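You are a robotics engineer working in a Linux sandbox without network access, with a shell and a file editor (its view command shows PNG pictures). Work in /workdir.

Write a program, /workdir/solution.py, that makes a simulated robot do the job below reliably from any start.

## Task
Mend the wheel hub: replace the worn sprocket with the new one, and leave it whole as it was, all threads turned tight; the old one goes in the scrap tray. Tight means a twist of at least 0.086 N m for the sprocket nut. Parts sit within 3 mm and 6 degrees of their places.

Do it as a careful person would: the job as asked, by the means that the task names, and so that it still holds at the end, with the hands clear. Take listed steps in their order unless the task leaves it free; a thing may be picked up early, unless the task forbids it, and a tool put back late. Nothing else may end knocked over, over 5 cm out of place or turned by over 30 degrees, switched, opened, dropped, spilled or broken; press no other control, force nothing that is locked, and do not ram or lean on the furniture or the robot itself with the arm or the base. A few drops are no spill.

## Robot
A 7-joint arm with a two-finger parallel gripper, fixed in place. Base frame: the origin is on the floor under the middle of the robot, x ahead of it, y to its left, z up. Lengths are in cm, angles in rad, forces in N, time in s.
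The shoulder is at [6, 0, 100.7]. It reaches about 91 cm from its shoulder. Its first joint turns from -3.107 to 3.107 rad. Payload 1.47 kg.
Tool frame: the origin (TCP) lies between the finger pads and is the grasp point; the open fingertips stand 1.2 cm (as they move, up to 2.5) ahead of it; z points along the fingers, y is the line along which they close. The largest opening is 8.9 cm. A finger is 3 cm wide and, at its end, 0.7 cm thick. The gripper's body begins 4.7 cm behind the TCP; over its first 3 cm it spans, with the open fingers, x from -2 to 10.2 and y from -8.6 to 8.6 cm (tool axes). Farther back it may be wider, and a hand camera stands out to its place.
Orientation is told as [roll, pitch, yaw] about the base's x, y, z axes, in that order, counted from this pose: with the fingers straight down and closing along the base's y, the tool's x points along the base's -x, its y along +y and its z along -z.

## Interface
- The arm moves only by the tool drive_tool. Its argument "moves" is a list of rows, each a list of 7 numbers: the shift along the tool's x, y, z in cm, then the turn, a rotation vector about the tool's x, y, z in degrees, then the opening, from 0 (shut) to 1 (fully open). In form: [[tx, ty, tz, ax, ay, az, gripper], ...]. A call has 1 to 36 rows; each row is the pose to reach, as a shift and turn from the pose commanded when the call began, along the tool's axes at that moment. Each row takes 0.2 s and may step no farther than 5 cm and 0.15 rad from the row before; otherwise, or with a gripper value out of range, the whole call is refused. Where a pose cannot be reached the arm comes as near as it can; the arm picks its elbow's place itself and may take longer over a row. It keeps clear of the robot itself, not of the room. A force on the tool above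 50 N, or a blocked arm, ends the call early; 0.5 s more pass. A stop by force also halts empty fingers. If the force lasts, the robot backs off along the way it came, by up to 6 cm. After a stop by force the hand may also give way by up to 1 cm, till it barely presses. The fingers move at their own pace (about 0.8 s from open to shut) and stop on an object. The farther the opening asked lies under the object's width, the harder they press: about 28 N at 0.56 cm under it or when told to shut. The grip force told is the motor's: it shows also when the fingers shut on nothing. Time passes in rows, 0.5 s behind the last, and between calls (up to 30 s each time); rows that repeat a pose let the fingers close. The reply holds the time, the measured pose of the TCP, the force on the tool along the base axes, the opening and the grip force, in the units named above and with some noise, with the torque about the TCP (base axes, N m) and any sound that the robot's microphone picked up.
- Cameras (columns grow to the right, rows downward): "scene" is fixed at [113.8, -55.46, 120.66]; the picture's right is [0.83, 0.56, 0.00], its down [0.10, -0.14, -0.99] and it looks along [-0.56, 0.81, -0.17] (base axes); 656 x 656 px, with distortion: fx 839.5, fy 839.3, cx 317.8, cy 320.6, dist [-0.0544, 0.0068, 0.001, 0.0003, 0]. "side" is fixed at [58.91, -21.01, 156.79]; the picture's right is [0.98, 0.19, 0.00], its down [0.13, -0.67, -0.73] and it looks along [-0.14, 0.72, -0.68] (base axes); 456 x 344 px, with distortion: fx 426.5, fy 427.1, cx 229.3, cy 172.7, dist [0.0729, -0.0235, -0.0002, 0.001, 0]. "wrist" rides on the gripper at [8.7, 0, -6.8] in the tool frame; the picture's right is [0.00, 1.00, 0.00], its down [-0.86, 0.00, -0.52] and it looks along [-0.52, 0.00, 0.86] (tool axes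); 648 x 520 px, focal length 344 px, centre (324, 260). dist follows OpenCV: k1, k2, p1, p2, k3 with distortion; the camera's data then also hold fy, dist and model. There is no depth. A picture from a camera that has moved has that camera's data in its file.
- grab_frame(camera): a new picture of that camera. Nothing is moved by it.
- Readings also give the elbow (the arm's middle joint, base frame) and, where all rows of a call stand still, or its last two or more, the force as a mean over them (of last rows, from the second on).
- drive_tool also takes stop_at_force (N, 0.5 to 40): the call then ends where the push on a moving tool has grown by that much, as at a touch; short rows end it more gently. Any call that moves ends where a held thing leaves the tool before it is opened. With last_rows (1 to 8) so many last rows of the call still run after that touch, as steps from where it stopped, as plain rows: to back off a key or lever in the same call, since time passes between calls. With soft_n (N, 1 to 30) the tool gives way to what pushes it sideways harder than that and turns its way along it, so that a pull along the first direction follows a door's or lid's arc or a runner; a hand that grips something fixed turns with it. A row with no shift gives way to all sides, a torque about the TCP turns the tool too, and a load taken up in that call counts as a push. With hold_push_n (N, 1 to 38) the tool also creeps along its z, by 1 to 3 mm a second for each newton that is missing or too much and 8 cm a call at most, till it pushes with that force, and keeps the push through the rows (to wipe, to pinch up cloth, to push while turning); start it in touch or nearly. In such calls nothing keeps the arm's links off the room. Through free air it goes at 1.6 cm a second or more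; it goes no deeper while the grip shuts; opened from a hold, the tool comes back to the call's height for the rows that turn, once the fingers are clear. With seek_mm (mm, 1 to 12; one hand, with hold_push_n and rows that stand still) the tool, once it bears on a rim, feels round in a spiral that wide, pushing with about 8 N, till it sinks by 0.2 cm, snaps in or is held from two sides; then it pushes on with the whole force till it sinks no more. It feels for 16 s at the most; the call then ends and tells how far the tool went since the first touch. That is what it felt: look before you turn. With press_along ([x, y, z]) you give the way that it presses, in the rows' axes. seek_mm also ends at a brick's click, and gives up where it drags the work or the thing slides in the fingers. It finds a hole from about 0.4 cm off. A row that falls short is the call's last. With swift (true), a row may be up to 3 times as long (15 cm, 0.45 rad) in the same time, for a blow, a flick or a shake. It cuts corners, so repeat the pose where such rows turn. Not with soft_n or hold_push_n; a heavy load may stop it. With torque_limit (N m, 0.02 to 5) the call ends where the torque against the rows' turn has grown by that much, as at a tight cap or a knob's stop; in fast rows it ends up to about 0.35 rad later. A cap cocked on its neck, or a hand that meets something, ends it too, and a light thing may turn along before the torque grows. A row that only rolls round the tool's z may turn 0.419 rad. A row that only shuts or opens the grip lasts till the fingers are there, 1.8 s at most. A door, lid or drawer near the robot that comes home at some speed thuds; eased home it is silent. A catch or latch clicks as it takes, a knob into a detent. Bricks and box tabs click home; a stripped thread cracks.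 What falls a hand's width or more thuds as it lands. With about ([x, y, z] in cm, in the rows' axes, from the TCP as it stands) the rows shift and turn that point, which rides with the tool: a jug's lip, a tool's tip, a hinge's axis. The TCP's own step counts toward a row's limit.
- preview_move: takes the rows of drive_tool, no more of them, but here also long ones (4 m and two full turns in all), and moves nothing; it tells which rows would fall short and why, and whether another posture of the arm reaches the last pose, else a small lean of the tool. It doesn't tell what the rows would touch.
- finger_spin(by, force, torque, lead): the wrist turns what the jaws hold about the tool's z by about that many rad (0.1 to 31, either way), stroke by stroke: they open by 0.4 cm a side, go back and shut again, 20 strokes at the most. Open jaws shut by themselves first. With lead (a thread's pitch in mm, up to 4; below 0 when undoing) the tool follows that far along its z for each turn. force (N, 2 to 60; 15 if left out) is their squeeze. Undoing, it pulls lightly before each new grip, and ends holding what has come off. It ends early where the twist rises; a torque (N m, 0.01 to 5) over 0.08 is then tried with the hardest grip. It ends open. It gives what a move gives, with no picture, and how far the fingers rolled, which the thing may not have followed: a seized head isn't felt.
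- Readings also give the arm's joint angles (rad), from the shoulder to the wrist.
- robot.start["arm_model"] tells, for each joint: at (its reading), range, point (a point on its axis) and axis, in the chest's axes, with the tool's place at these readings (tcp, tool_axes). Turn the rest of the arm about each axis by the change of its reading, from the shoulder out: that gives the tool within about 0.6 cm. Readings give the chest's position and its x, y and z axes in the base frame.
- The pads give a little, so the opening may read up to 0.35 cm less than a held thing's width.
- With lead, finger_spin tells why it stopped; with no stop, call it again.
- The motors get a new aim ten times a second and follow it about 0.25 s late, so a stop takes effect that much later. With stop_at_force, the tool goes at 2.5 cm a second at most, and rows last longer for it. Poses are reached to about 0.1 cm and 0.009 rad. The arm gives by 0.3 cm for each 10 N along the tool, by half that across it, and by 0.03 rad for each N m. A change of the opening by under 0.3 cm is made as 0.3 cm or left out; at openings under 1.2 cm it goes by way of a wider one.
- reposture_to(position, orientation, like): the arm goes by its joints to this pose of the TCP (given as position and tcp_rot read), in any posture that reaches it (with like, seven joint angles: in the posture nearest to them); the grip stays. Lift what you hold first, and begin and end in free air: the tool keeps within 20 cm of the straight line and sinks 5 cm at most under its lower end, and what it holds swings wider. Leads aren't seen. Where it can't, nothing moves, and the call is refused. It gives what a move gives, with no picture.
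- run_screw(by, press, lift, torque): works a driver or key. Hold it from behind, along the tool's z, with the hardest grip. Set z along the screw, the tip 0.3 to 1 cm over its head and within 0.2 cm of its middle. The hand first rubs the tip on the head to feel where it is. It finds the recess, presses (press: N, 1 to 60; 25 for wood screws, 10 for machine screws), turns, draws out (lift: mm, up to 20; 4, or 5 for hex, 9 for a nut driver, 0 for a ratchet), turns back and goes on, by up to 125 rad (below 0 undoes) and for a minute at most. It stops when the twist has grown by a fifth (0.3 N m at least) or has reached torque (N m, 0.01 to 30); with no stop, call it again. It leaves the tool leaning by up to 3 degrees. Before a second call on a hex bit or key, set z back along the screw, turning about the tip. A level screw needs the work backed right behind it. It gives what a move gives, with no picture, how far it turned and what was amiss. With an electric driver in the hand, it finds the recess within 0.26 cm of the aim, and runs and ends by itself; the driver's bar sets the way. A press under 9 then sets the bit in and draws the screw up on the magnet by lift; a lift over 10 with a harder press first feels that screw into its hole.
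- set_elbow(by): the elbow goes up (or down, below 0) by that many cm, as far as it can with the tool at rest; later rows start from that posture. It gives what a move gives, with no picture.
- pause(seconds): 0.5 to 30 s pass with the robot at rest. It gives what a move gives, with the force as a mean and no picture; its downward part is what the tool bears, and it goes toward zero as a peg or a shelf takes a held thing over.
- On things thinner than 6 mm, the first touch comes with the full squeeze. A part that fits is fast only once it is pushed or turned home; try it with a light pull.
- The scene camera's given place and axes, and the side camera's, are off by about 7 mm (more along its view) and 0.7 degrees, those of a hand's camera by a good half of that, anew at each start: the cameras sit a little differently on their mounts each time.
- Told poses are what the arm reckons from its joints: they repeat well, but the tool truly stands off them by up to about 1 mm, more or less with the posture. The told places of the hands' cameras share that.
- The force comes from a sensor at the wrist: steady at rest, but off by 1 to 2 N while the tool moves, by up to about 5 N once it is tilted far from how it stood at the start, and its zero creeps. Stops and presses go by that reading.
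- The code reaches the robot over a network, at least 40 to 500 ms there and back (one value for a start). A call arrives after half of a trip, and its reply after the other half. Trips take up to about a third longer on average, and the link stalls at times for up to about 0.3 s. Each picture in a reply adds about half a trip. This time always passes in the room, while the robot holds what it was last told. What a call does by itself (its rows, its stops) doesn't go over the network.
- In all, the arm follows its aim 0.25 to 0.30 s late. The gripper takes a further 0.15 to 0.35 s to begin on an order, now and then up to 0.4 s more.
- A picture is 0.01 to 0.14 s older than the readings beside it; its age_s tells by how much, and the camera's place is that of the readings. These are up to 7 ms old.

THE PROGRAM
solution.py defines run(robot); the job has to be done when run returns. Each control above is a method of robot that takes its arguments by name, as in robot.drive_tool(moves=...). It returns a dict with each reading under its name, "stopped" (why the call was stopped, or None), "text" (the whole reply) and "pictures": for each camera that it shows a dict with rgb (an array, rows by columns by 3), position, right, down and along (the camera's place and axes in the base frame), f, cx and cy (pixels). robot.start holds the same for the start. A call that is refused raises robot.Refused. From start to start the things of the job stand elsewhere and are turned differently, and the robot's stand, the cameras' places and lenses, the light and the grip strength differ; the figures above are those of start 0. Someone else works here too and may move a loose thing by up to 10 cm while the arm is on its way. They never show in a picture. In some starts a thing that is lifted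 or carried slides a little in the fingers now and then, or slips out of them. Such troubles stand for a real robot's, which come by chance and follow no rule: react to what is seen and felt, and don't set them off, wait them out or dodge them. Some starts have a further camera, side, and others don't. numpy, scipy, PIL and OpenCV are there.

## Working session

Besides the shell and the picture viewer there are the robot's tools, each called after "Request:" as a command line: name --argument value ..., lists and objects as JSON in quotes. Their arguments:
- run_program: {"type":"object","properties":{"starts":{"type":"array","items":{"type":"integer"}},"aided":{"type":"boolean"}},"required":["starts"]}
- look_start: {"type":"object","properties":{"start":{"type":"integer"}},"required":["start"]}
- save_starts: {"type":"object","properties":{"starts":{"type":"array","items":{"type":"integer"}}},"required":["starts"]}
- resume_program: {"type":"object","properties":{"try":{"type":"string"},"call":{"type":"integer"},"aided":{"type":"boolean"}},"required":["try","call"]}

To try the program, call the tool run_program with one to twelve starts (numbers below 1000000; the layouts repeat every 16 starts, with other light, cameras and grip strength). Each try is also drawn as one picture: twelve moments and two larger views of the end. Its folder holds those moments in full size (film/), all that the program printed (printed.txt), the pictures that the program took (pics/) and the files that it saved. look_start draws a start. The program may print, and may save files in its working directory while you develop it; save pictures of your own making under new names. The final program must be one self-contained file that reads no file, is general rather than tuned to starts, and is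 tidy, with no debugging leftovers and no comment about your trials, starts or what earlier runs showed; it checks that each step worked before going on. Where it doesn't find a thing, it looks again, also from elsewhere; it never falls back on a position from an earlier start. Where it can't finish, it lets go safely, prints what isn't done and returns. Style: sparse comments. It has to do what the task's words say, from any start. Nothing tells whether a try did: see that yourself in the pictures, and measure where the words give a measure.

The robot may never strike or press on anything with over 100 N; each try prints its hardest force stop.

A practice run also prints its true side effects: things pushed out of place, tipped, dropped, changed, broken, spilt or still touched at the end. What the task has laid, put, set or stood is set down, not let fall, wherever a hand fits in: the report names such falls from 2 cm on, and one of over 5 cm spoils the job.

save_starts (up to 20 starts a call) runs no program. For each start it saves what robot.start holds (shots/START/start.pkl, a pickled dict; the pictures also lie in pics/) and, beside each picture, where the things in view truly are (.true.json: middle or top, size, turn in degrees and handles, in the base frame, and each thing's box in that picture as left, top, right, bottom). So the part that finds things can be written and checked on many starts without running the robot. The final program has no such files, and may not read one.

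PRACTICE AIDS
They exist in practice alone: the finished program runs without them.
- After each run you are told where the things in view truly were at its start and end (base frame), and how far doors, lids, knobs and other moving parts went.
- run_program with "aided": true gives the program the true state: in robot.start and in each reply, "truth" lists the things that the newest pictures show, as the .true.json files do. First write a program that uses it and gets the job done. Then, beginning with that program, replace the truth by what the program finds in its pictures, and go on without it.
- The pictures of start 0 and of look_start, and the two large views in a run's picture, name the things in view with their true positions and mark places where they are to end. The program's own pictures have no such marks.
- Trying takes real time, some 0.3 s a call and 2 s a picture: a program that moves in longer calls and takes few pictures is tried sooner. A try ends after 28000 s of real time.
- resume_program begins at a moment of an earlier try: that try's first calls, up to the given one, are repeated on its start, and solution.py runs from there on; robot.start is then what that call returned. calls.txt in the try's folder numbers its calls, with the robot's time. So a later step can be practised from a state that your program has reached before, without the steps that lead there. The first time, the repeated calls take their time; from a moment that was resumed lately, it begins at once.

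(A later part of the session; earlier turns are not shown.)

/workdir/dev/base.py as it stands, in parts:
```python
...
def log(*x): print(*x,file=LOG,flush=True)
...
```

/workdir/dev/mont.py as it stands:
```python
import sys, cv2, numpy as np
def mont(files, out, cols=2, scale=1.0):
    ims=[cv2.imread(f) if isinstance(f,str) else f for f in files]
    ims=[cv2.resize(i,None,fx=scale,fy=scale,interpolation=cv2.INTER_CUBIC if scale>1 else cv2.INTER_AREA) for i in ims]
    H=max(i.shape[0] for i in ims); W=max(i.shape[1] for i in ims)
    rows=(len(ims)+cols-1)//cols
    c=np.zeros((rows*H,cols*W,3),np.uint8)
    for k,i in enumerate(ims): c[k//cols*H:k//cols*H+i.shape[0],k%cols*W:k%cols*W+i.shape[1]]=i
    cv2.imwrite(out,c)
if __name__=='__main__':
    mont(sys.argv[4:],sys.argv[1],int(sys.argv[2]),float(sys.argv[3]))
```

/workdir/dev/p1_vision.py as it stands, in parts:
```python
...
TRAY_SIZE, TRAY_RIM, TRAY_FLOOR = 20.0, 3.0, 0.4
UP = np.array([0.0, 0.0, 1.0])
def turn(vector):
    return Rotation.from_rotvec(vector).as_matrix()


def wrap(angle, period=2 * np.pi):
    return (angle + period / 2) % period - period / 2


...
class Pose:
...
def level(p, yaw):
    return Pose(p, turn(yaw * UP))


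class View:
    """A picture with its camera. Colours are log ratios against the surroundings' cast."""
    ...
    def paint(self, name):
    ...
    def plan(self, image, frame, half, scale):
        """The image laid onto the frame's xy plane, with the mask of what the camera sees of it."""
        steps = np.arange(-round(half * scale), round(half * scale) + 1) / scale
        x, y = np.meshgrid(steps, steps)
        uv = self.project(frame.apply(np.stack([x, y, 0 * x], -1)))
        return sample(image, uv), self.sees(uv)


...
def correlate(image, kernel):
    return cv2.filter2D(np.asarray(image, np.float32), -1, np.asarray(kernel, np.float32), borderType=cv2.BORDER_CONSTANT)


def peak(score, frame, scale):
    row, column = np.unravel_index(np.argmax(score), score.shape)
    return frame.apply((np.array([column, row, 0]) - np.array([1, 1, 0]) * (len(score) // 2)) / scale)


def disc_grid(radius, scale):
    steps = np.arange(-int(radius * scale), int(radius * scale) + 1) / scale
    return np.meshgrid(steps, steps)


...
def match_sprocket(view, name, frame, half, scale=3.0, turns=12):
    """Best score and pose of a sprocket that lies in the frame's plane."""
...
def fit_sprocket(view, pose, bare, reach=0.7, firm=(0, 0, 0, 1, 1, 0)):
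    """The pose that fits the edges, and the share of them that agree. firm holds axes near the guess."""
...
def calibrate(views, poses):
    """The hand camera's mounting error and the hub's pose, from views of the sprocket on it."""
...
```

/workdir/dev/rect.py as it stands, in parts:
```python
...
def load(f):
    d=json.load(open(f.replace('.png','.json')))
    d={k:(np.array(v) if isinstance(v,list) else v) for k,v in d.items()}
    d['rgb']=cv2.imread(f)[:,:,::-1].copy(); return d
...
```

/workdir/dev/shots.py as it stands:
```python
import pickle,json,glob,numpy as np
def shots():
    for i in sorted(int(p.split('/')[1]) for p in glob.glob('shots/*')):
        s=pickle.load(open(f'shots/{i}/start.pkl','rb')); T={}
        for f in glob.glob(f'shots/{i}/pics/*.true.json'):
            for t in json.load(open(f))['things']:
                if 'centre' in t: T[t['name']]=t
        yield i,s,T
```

View /workdir/pics/a.png

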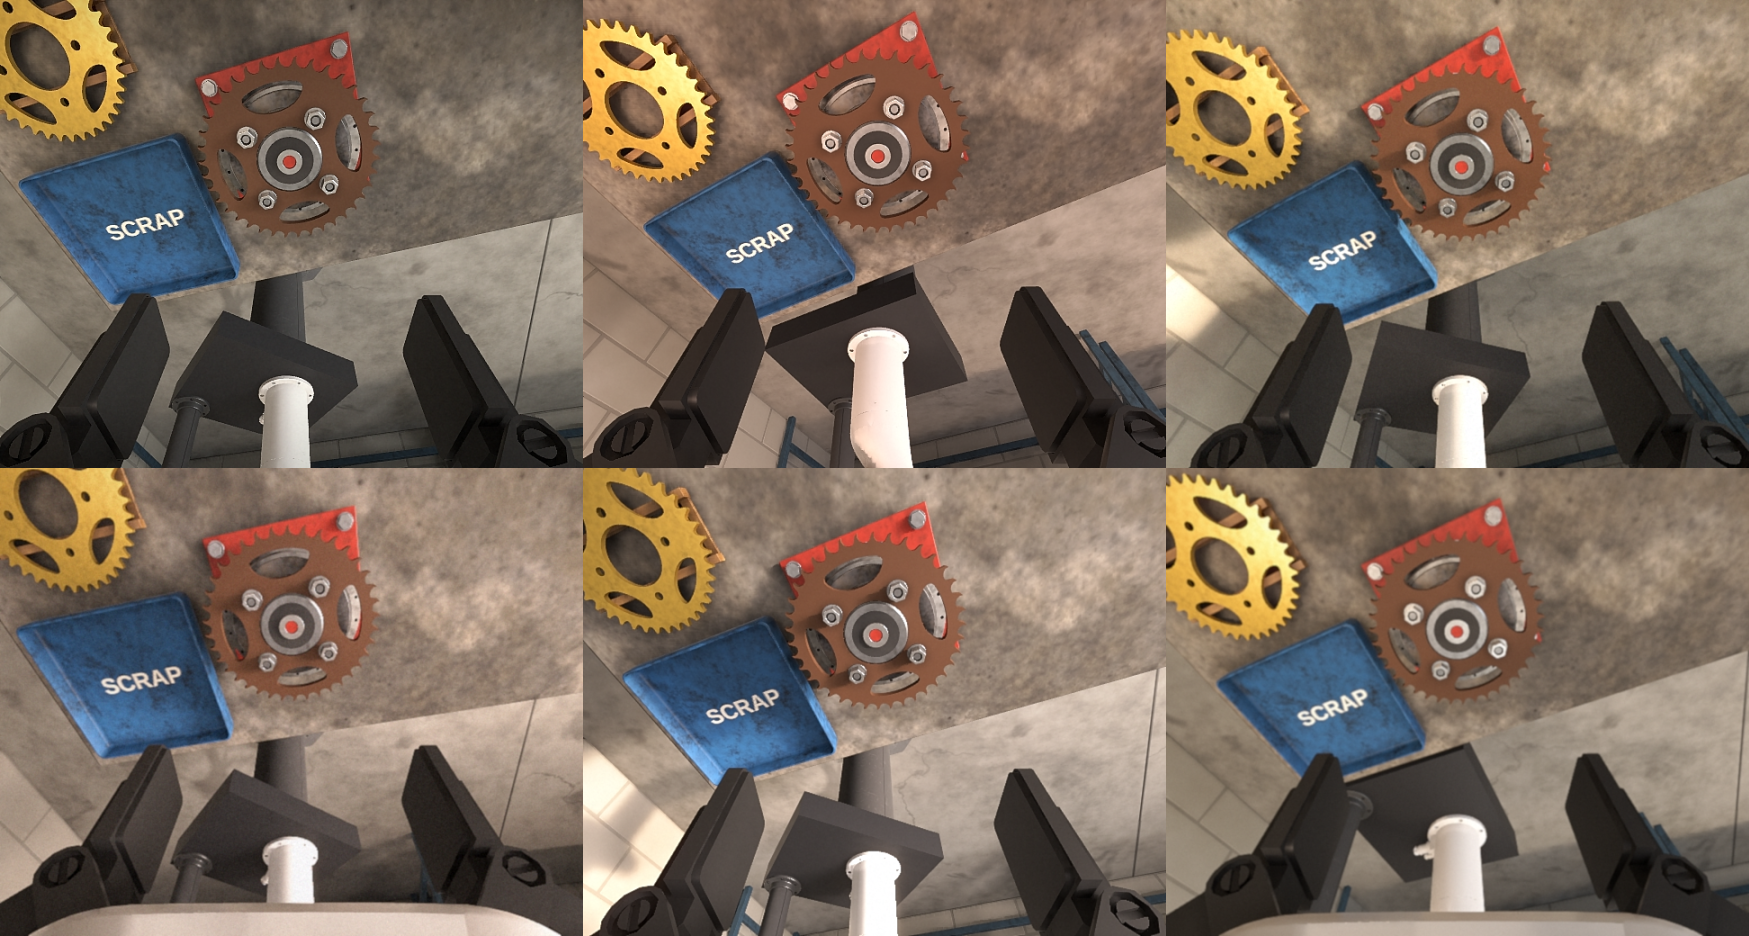

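View /workdir/pics/b.png

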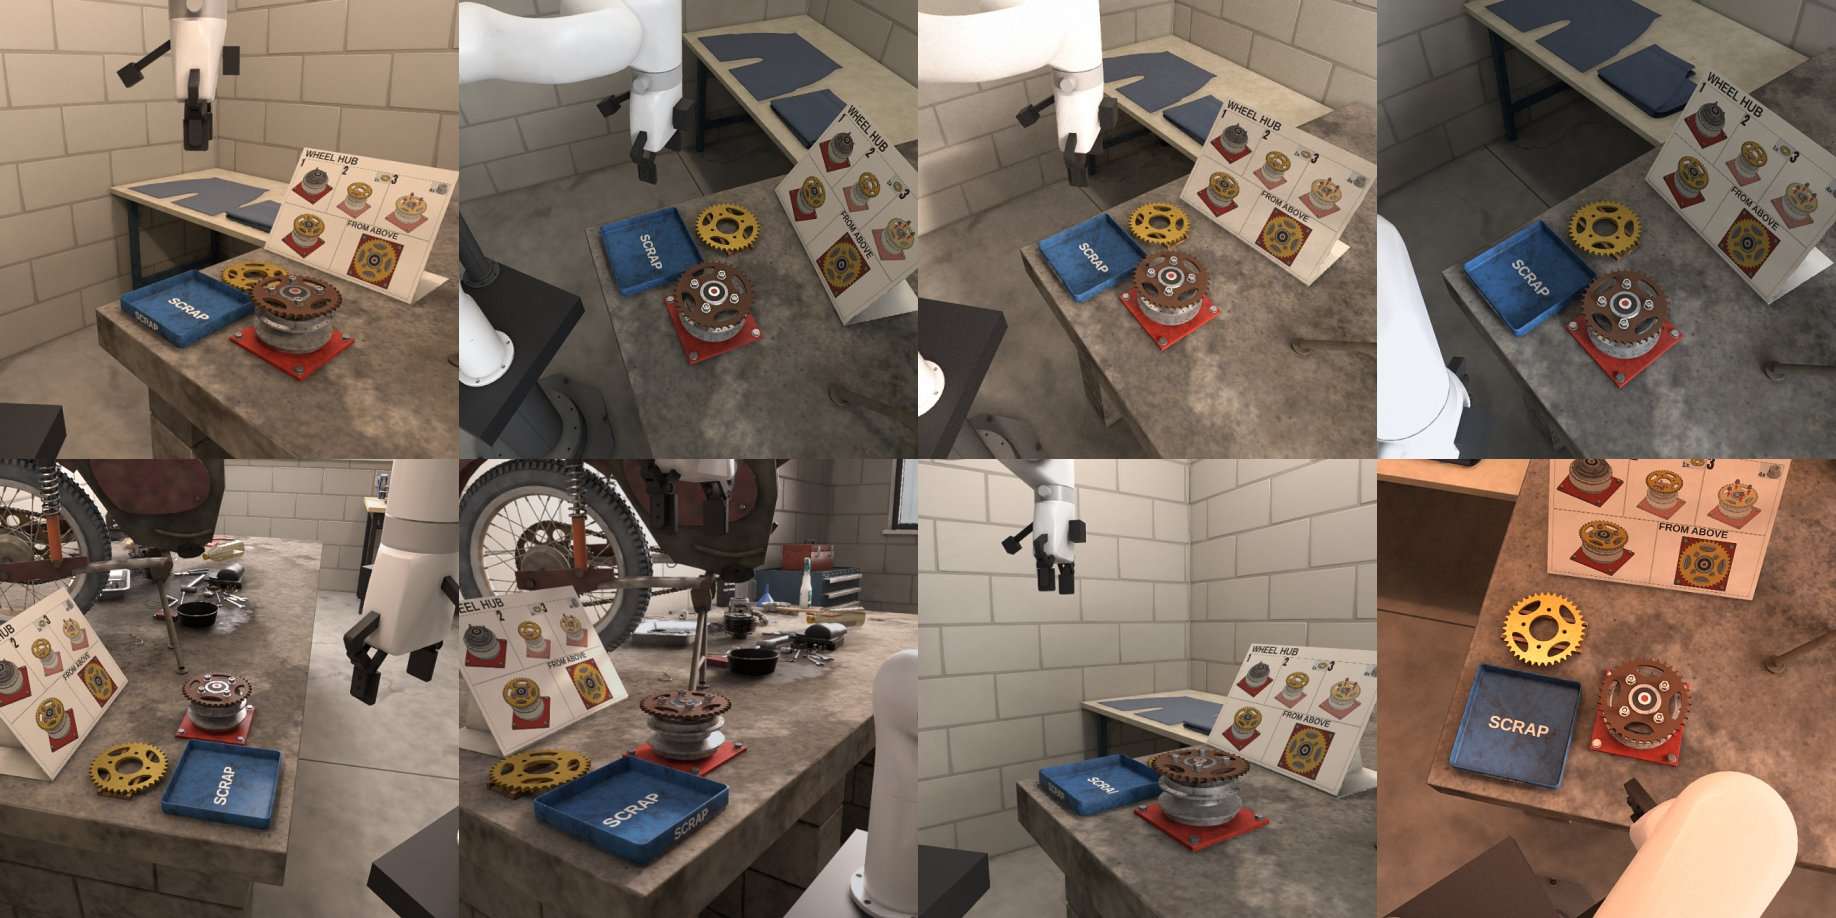

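```bash
cd /workdir; cat > dev/t_find.py <<'E'
import sys,time; sys.path.insert(0,'dev')
from p1_vision import *
from shots import shots
np.set_printoptions(precision=1,suppress=True,linewidth=160)
for i,s,T in shots():
    if 'worn sprocket' not in T: print(i,'no truth'); continue
    c=np.array(T['worn sprocket']['centre'])+[0,0,.3]; out=[]; t0=time.time()
    for cam,pic in s['pictures'].items():
        v=View(pic)
        sc,p=max((match_sprocket(v,'worn',level([20,0,z],0),80,1.5,4) for z in np.arange(70,112,3.0)),key=lambda m:m[0])
        out.append(f"{cam[:2]} {sc:.2f} {np.linalg.norm((p.p-c)[:2]):5.1f} {p.p[2]-c[2]:5.1f}")
    print(i,' | '.join(out),round(time.time()-t0,1))
E
python3 dev/t_find.py
```

```text
0 sc 0.50   6.1   1.2 | wr 0.56   1.8   1.2 | si 0.65   1.3   1.2 0.8
1 sc 0.52   7.8   1.2 | wr 0.71   1.0   1.2 | si 0.52   1.2  -1.8 0.9
2 sc 0.69   3.2   1.2 | wr 0.36   1.3  -1.8 | si 0.44   4.2   1.2 0.8
3 sc 0.69   0.8   1.2 | wr 0.12  29.3 -19.8 | si 0.48   1.8   1.2 0.8
4 sc 0.64   1.2   1.2 | wr 0.59   0.8   1.2 | si 0.38   3.3   1.2 0.8
5 sc 0.65   1.8   1.2 | wr 0.34   2.3  -1.8 | si 0.67   0.4   1.2 0.8
6 sc 0.69   0.7   1.2 | wr 0.63   1.2   1.2 | si 0.59   1.9   1.2 0.9
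7 sc 0.66   3.1   1.2 | wr 0.66   1.5   1.2 | si 0.52   4.4   4.2 0.9
8 sc 0.60   3.2   1.2 | wr 0.63   1.9   1.2 | si 0.62   1.8   1.2 1.0
9 sc 0.69   3.9   4.2 | wr 0.67   0.4   1.2 | si 0.63   0.6  -1.8 0.9
10 sc 0.68   1.6   1.2 | wr 0.69   1.5   1.2 | si 0.53   2.3   1.2 0.9
11 sc 0.40   5.7   1.2 | wr 0.64   1.2   1.2 | si 0.55   1.6  -1.8 0.8
12 sc 0.65   1.3   1.2 | wr 0.35   2.4  -1.8 | si 0.68   0.3   1.2 0.8
13 sc 0.67   1.5  -1.8 | wr 0.53   5.3   1.2 | si 0.65   0.5   4.2 0.8
14 sc 0.44   0.9   1.2 | wr 0.69   0.6   1.2 | si 0.67   2.1   1.2 0.8
15 sc 0.51   3.7   1.2 | wr 0.60   2.2   1.2 | si 0.62   2.5   1.2 0.9
100 sc 0.60   1.6   1.2 | wr 0.70   0.8   1.2 | si 0.58   0.9   1.2 0.8
101 sc 0.66   2.0   4.2 | wr 0.63   1.1   1.2 | si 0.53   1.9   1.2 0.8
102 sc 0.66   0.8   1.2 | wr 0.65   1.5  -1.8 | si 0.57   2.3   1.2 0.8
103 sc 0.67   1.8   1.2 | wr 0.35   3.0  -1.8 | si 0.29  45.7   4.2 0.8
104 sc 0.40   4.8   1.2 | wr 0.59   2.7   1.2 | si 0.59   2.5   1.2 0.9
105 sc 0.49   8.1   1.2 | wr 0.66   0.6   1.2 | si 0.63   0.9   1.2 0.9
106 sc 0.52   4.6   1.2 | wr 0.64   1.5   1.2 | si 0.65   0.6   1.2 0.9
107 sc 0.74   0.4   1.2 | wr 0.67   0.4   1.2 | si 0.61   2.0   1.2 0.9
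108 sc 0.68   4.2   4.2 | wr 0.64   1.7   1.2 | si 0.55   2.8   1.2 0.9
109 sc 0.63   2.5   1.2 | wr 0.49   2.2   1.2 | si 0.37   1.2   1.2 0.9
110 sc 0.56   3.0   1.2 | wr 0.66   1.5   1.2 | si 0.67   1.3   1.2 0.8
111 sc 0.65   0.9   1.2 | wr 0.22   5.3 -19.8 | si 0.59   2.5   1.2 0.8
112 sc 0.58   4.1   1.2 | wr 0.56   2.2   1.2 | si 0.68   0.8   1.2 0.8
113 sc 0.70   0.4   1.2 | wr 0.68   1.0   1.2 | si 0.61   2.8   1.2 0.9
114 sc 0.77   0.4   1.2 | wr 0.32   4.1  -4.8 | si 0.22  41.2  -4.8 0.9
115 sc 0.75   0.2  -1.8 | wr 0.53   2.1   1.2 | si 0.23  34.9   4.2 0.8
116 sc 0.53   2.9   1.2 | wr 0.62   1.2   1.2 | si 0.53   4.8   4.2 0.8
117 sc 0.60   2.5   1.2 | wr 0.24  25.6 -16.8 | si 0.67   1.1   1.2 0.8
118 sc 0.63   6.5   4.2 | wr 0.65   1.4   1.2 | si 0.60   1.1   1.2 0.9
119 sc 0.65   4.0   4.2 | wr 0.47   1.5   1.2 | si 0.50   1.9   1.2 1.0
120 sc 0.34   0.9  -1.8 | wr 0.67   1.3   1.2 | si 0.63   1.8   1.2 1.0
121 sc 0.51   5.7   1.2 | wr 0.68   0.9   1.2 | si 0.59   2.2   1.2 1.0
122 sc 0.75   1.6   4.2 | wr 0.65   1.4   1.2 | si 0.31   3.8   1.2 1.0
123 sc 0.62   3.8   1.2 | wr 0.67   0.6   1.2 | si 0.60   2.5   1.2 1.0
124 sc 0.64   3.1   4.2 | wr 0.34   2.0  -1.8 | si 0.66   0.8   1.2 1.0
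125 sc 0.66   1.9   1.2 | wr 0.38   2.6   1.2 | si 0.33   2.7   1.2 0.9
126 sc 0.76   0.6  -1.8 | wr 0.69   1.0   1.2 | si 0.58   3.0   1.2 0.9
127 sc 0.77   2.2   1.2 | wr 0.21   8.6  -1.8 | si 0.59   2.5   1.2 0.9
128 sc 0.74   0.7  -1.8 | wr 0.62   2.3   1.2 | si 0.20  42.5   1.2 0.9
129 sc 0.67   2.1   1.2 | wr 0.62   1.3   1.2 | si 0.61   1.1  -1.8 0.9
130 sc 0.68   1.9   1.2 | wr 0.70   0.9  -1.8 | si 0.46   2.5   1.2 0.9
131 sc 0.63   0.8   1.2 | wr 0.31   8.2  -4.8 | si 0.36   8.2   1.2 0.9
132 sc 0.65   0.7   1.2 | wr 0.60   1.5   1.2 | si 0.51   4.8   4.2 0.9
133 sc 0.60   5.8   4.2 | wr 0.66   0.6   1.2 | si 0.65   1.5   1.2 0.9
134 sc 0.67   1.4   1.2 | wr 0.69   0.9   1.2 | si 0.56   2.5   1.2 1.0
135 sc 0.64   1.5   1.2 | wr 0.52   1.9   1.2 | si 0.67   0.5   1.2 1.0
136 sc 0.55   5.1   1.2 | wr 0.63   1.0   1.2 | si 0.65   1.3   1.2 1.0
137 sc 0.75   0.9   4.2 | wr 0.68   0.9   1.2 | si 0.52   3.3   1.2 1.1
138 sc 0.63   0.1   1.2 | wr 0.69   1.3   1.2 | si 0.31   4.7   4.2 1.0
139 sc 0.68   2.0   1.2 | wr 0.68   1.1   1.2 | si 0.66   1.3   4.2 0.9
```

```bash
cd /workdir; cat > dev/p3_scene.py <<'E'


def match_tray(view, frame, half, hidden=0.0, scale=4.0):
    """Score and pose of the tray whose rim lies in the frame's plane. hidden marks pixels that tell nothing."""
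    evidence, seen = view.plan((2 * view.paint("blue") - 1) * (1 - hidden), frame, half + 15, scale)
    evidence *= seen
    x, y = disc_grid(17, scale)
    pull = 1e-3 * np.hypot(*disc_grid(half + 15, scale))
    best = (-1.0, None)
    for yaw in np.radians(np.arange(-45, 45, 3)):
        spot = (x + 1j * y) * np.exp(-1j * yaw)
        out = np.maximum(np.abs(spot.real), np.abs(spot.imag)) - TRAY_SIZE / 2
        kernel = ((out < 0) - 1.0 * ((out > 0) & (out < 2))) / (TRAY_SIZE * scale) ** 2
        score = correlate(evidence, kernel) - pull
        if score.max() > best[0]:
            best = (float(score.max()), Pose(peak(score, frame, scale), frame.R @ turn(yaw * UP)))
    return best


def bare_bench(views, frame, half, scale=2.0):
    """Distance to the nearest spot that isn't bare bench. Bare bench is grey, and its grain agrees between views."""
    def smooth(image, cm):
        return cv2.GaussianBlur(image, (0, 0), cm * scale)

    layers = []
    for view in views:
        grey, seen = view.plan(cv2.GaussianBlur(np.log(view.rgb.mean(2) + 8), (0, 0), 1.5), frame, half, scale)
        tint, _ = view.plan(np.linalg.norm(view.chroma, axis=2), frame, half, scale)
        grain = np.clip(grey - smooth(grey, 1.0), -0.06, 0.06) * seen
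        layers.append((view.camera.p, grain, seen & (smooth(tint, 0.5) < 0.2)))
    agreement = np.zeros_like(grey)
    for (here, a, plain_a), (there, b, plain_b) in combinations(layers, 2):
        if np.linalg.norm(here - there) > 5:
            match = smooth(a * b, 1.5) / np.sqrt(smooth(a * a, 1.5) * smooth(b * b, 1.5) + 1e-10)
            agreement = np.maximum(agreement, match * plain_a * plain_b)
    return agreement
E
cat > dev/t_bench.py <<'E'
import sys,glob,pickle,time; sys.path.insert(0,'dev')
from itertools import combinations
exec(open('dev/p1_vision.py').read()+open('dev/p3_scene.py').read())
from mont import mont
np.set_printoptions(precision=2,suppress=True,linewidth=160)
ims=[]
for d in sorted(glob.glob('runs/006_*')):
    L=pickle.load(open(d+'/log.pkl','rb'))
    TT={t['name']:t for t in L[0][2]['truth'] if 'centre' in t}; T=TT['worn sprocket']
    views=[];poses=[];cast=None
    for l in L:
        v=View(l[2]['pictures']['wrist'],cast=cast); cast=v.cast
        s,p=match_sprocket(v,'worn',level(np.array(T['centre'])+[1,2,.3],0),14)
        if poses: p=level(p.p,poses[0].yaw+wrap(p.yaw-poses[0].yaw,np.pi/2))
        p,sh=fit_sprocket(v,p,False); views.append(v);poses.append(p)
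    m,h,r=calibrate(views,poses)
    views=[View(l[2]['pictures']['wrist'],m,cast) for l in L]
    t0=time.time()
    s,p=match_tray(views[0],level(h.p-[0,0,6.8],0),30)
    print(d,round(s,2),p.p-TT['scrap tray']['centre'],np.degrees(wrap(p.yaw-np.radians(TT['scrap tray']['yaw']),np.pi/2)).round(1),round(time.time()-t0,1))
    s,p=match_sprocket(views[0],'new',level(h.p-[0,0,8],0),45)
    print('   new',round(s,2),p.p-TT['new sprocket']['centre'])
    fr=level(h.p-[0,0,9.8],h.yaw)
    a=bare_bench(views,fr,35)
    ims.append(cv2.resize(np.dstack([(np.clip(a,0,1)*255).astype(np.uint8)]*2+[(a>0.6).astype(np.uint8)*255]),None,fx=3,fy=3,interpolation=0))
mont(ims,'pics/a.png',3,1)
E
python3 dev/t_bench.py
```

```text
runs/006_start16 1.21 [ 0.47 -0.15  1.51] -0.0 0.1
   new 0.61 [ 0.1  -0.41  0.31]
runs/006_start17 1.15 [ 0.18 -0.65  1.53] 3.0 0.1
   new 0.78 [-0.24 -0.27  0.33]
runs/006_start19 1.15 [ 0.84 -0.72  1.48] -0.0 0.1
   new 0.76 [ 0.07 -0.15  0.28]
runs/006_start20 1.2 [0.36 0.   1.54] -0.0 0.1
   new 0.57 [ 0.09 -0.26  0.34]
runs/006_start24 1.18 [ 0.16 -0.06  1.48] -0.0 0.1
   new 0.75 [-0.11 -0.42  0.28]
runs/006_start31 1.12 [0.53 0.65 1.54] -3.0 0.2
   new 0.76 [0.2  0.32 0.34]
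```

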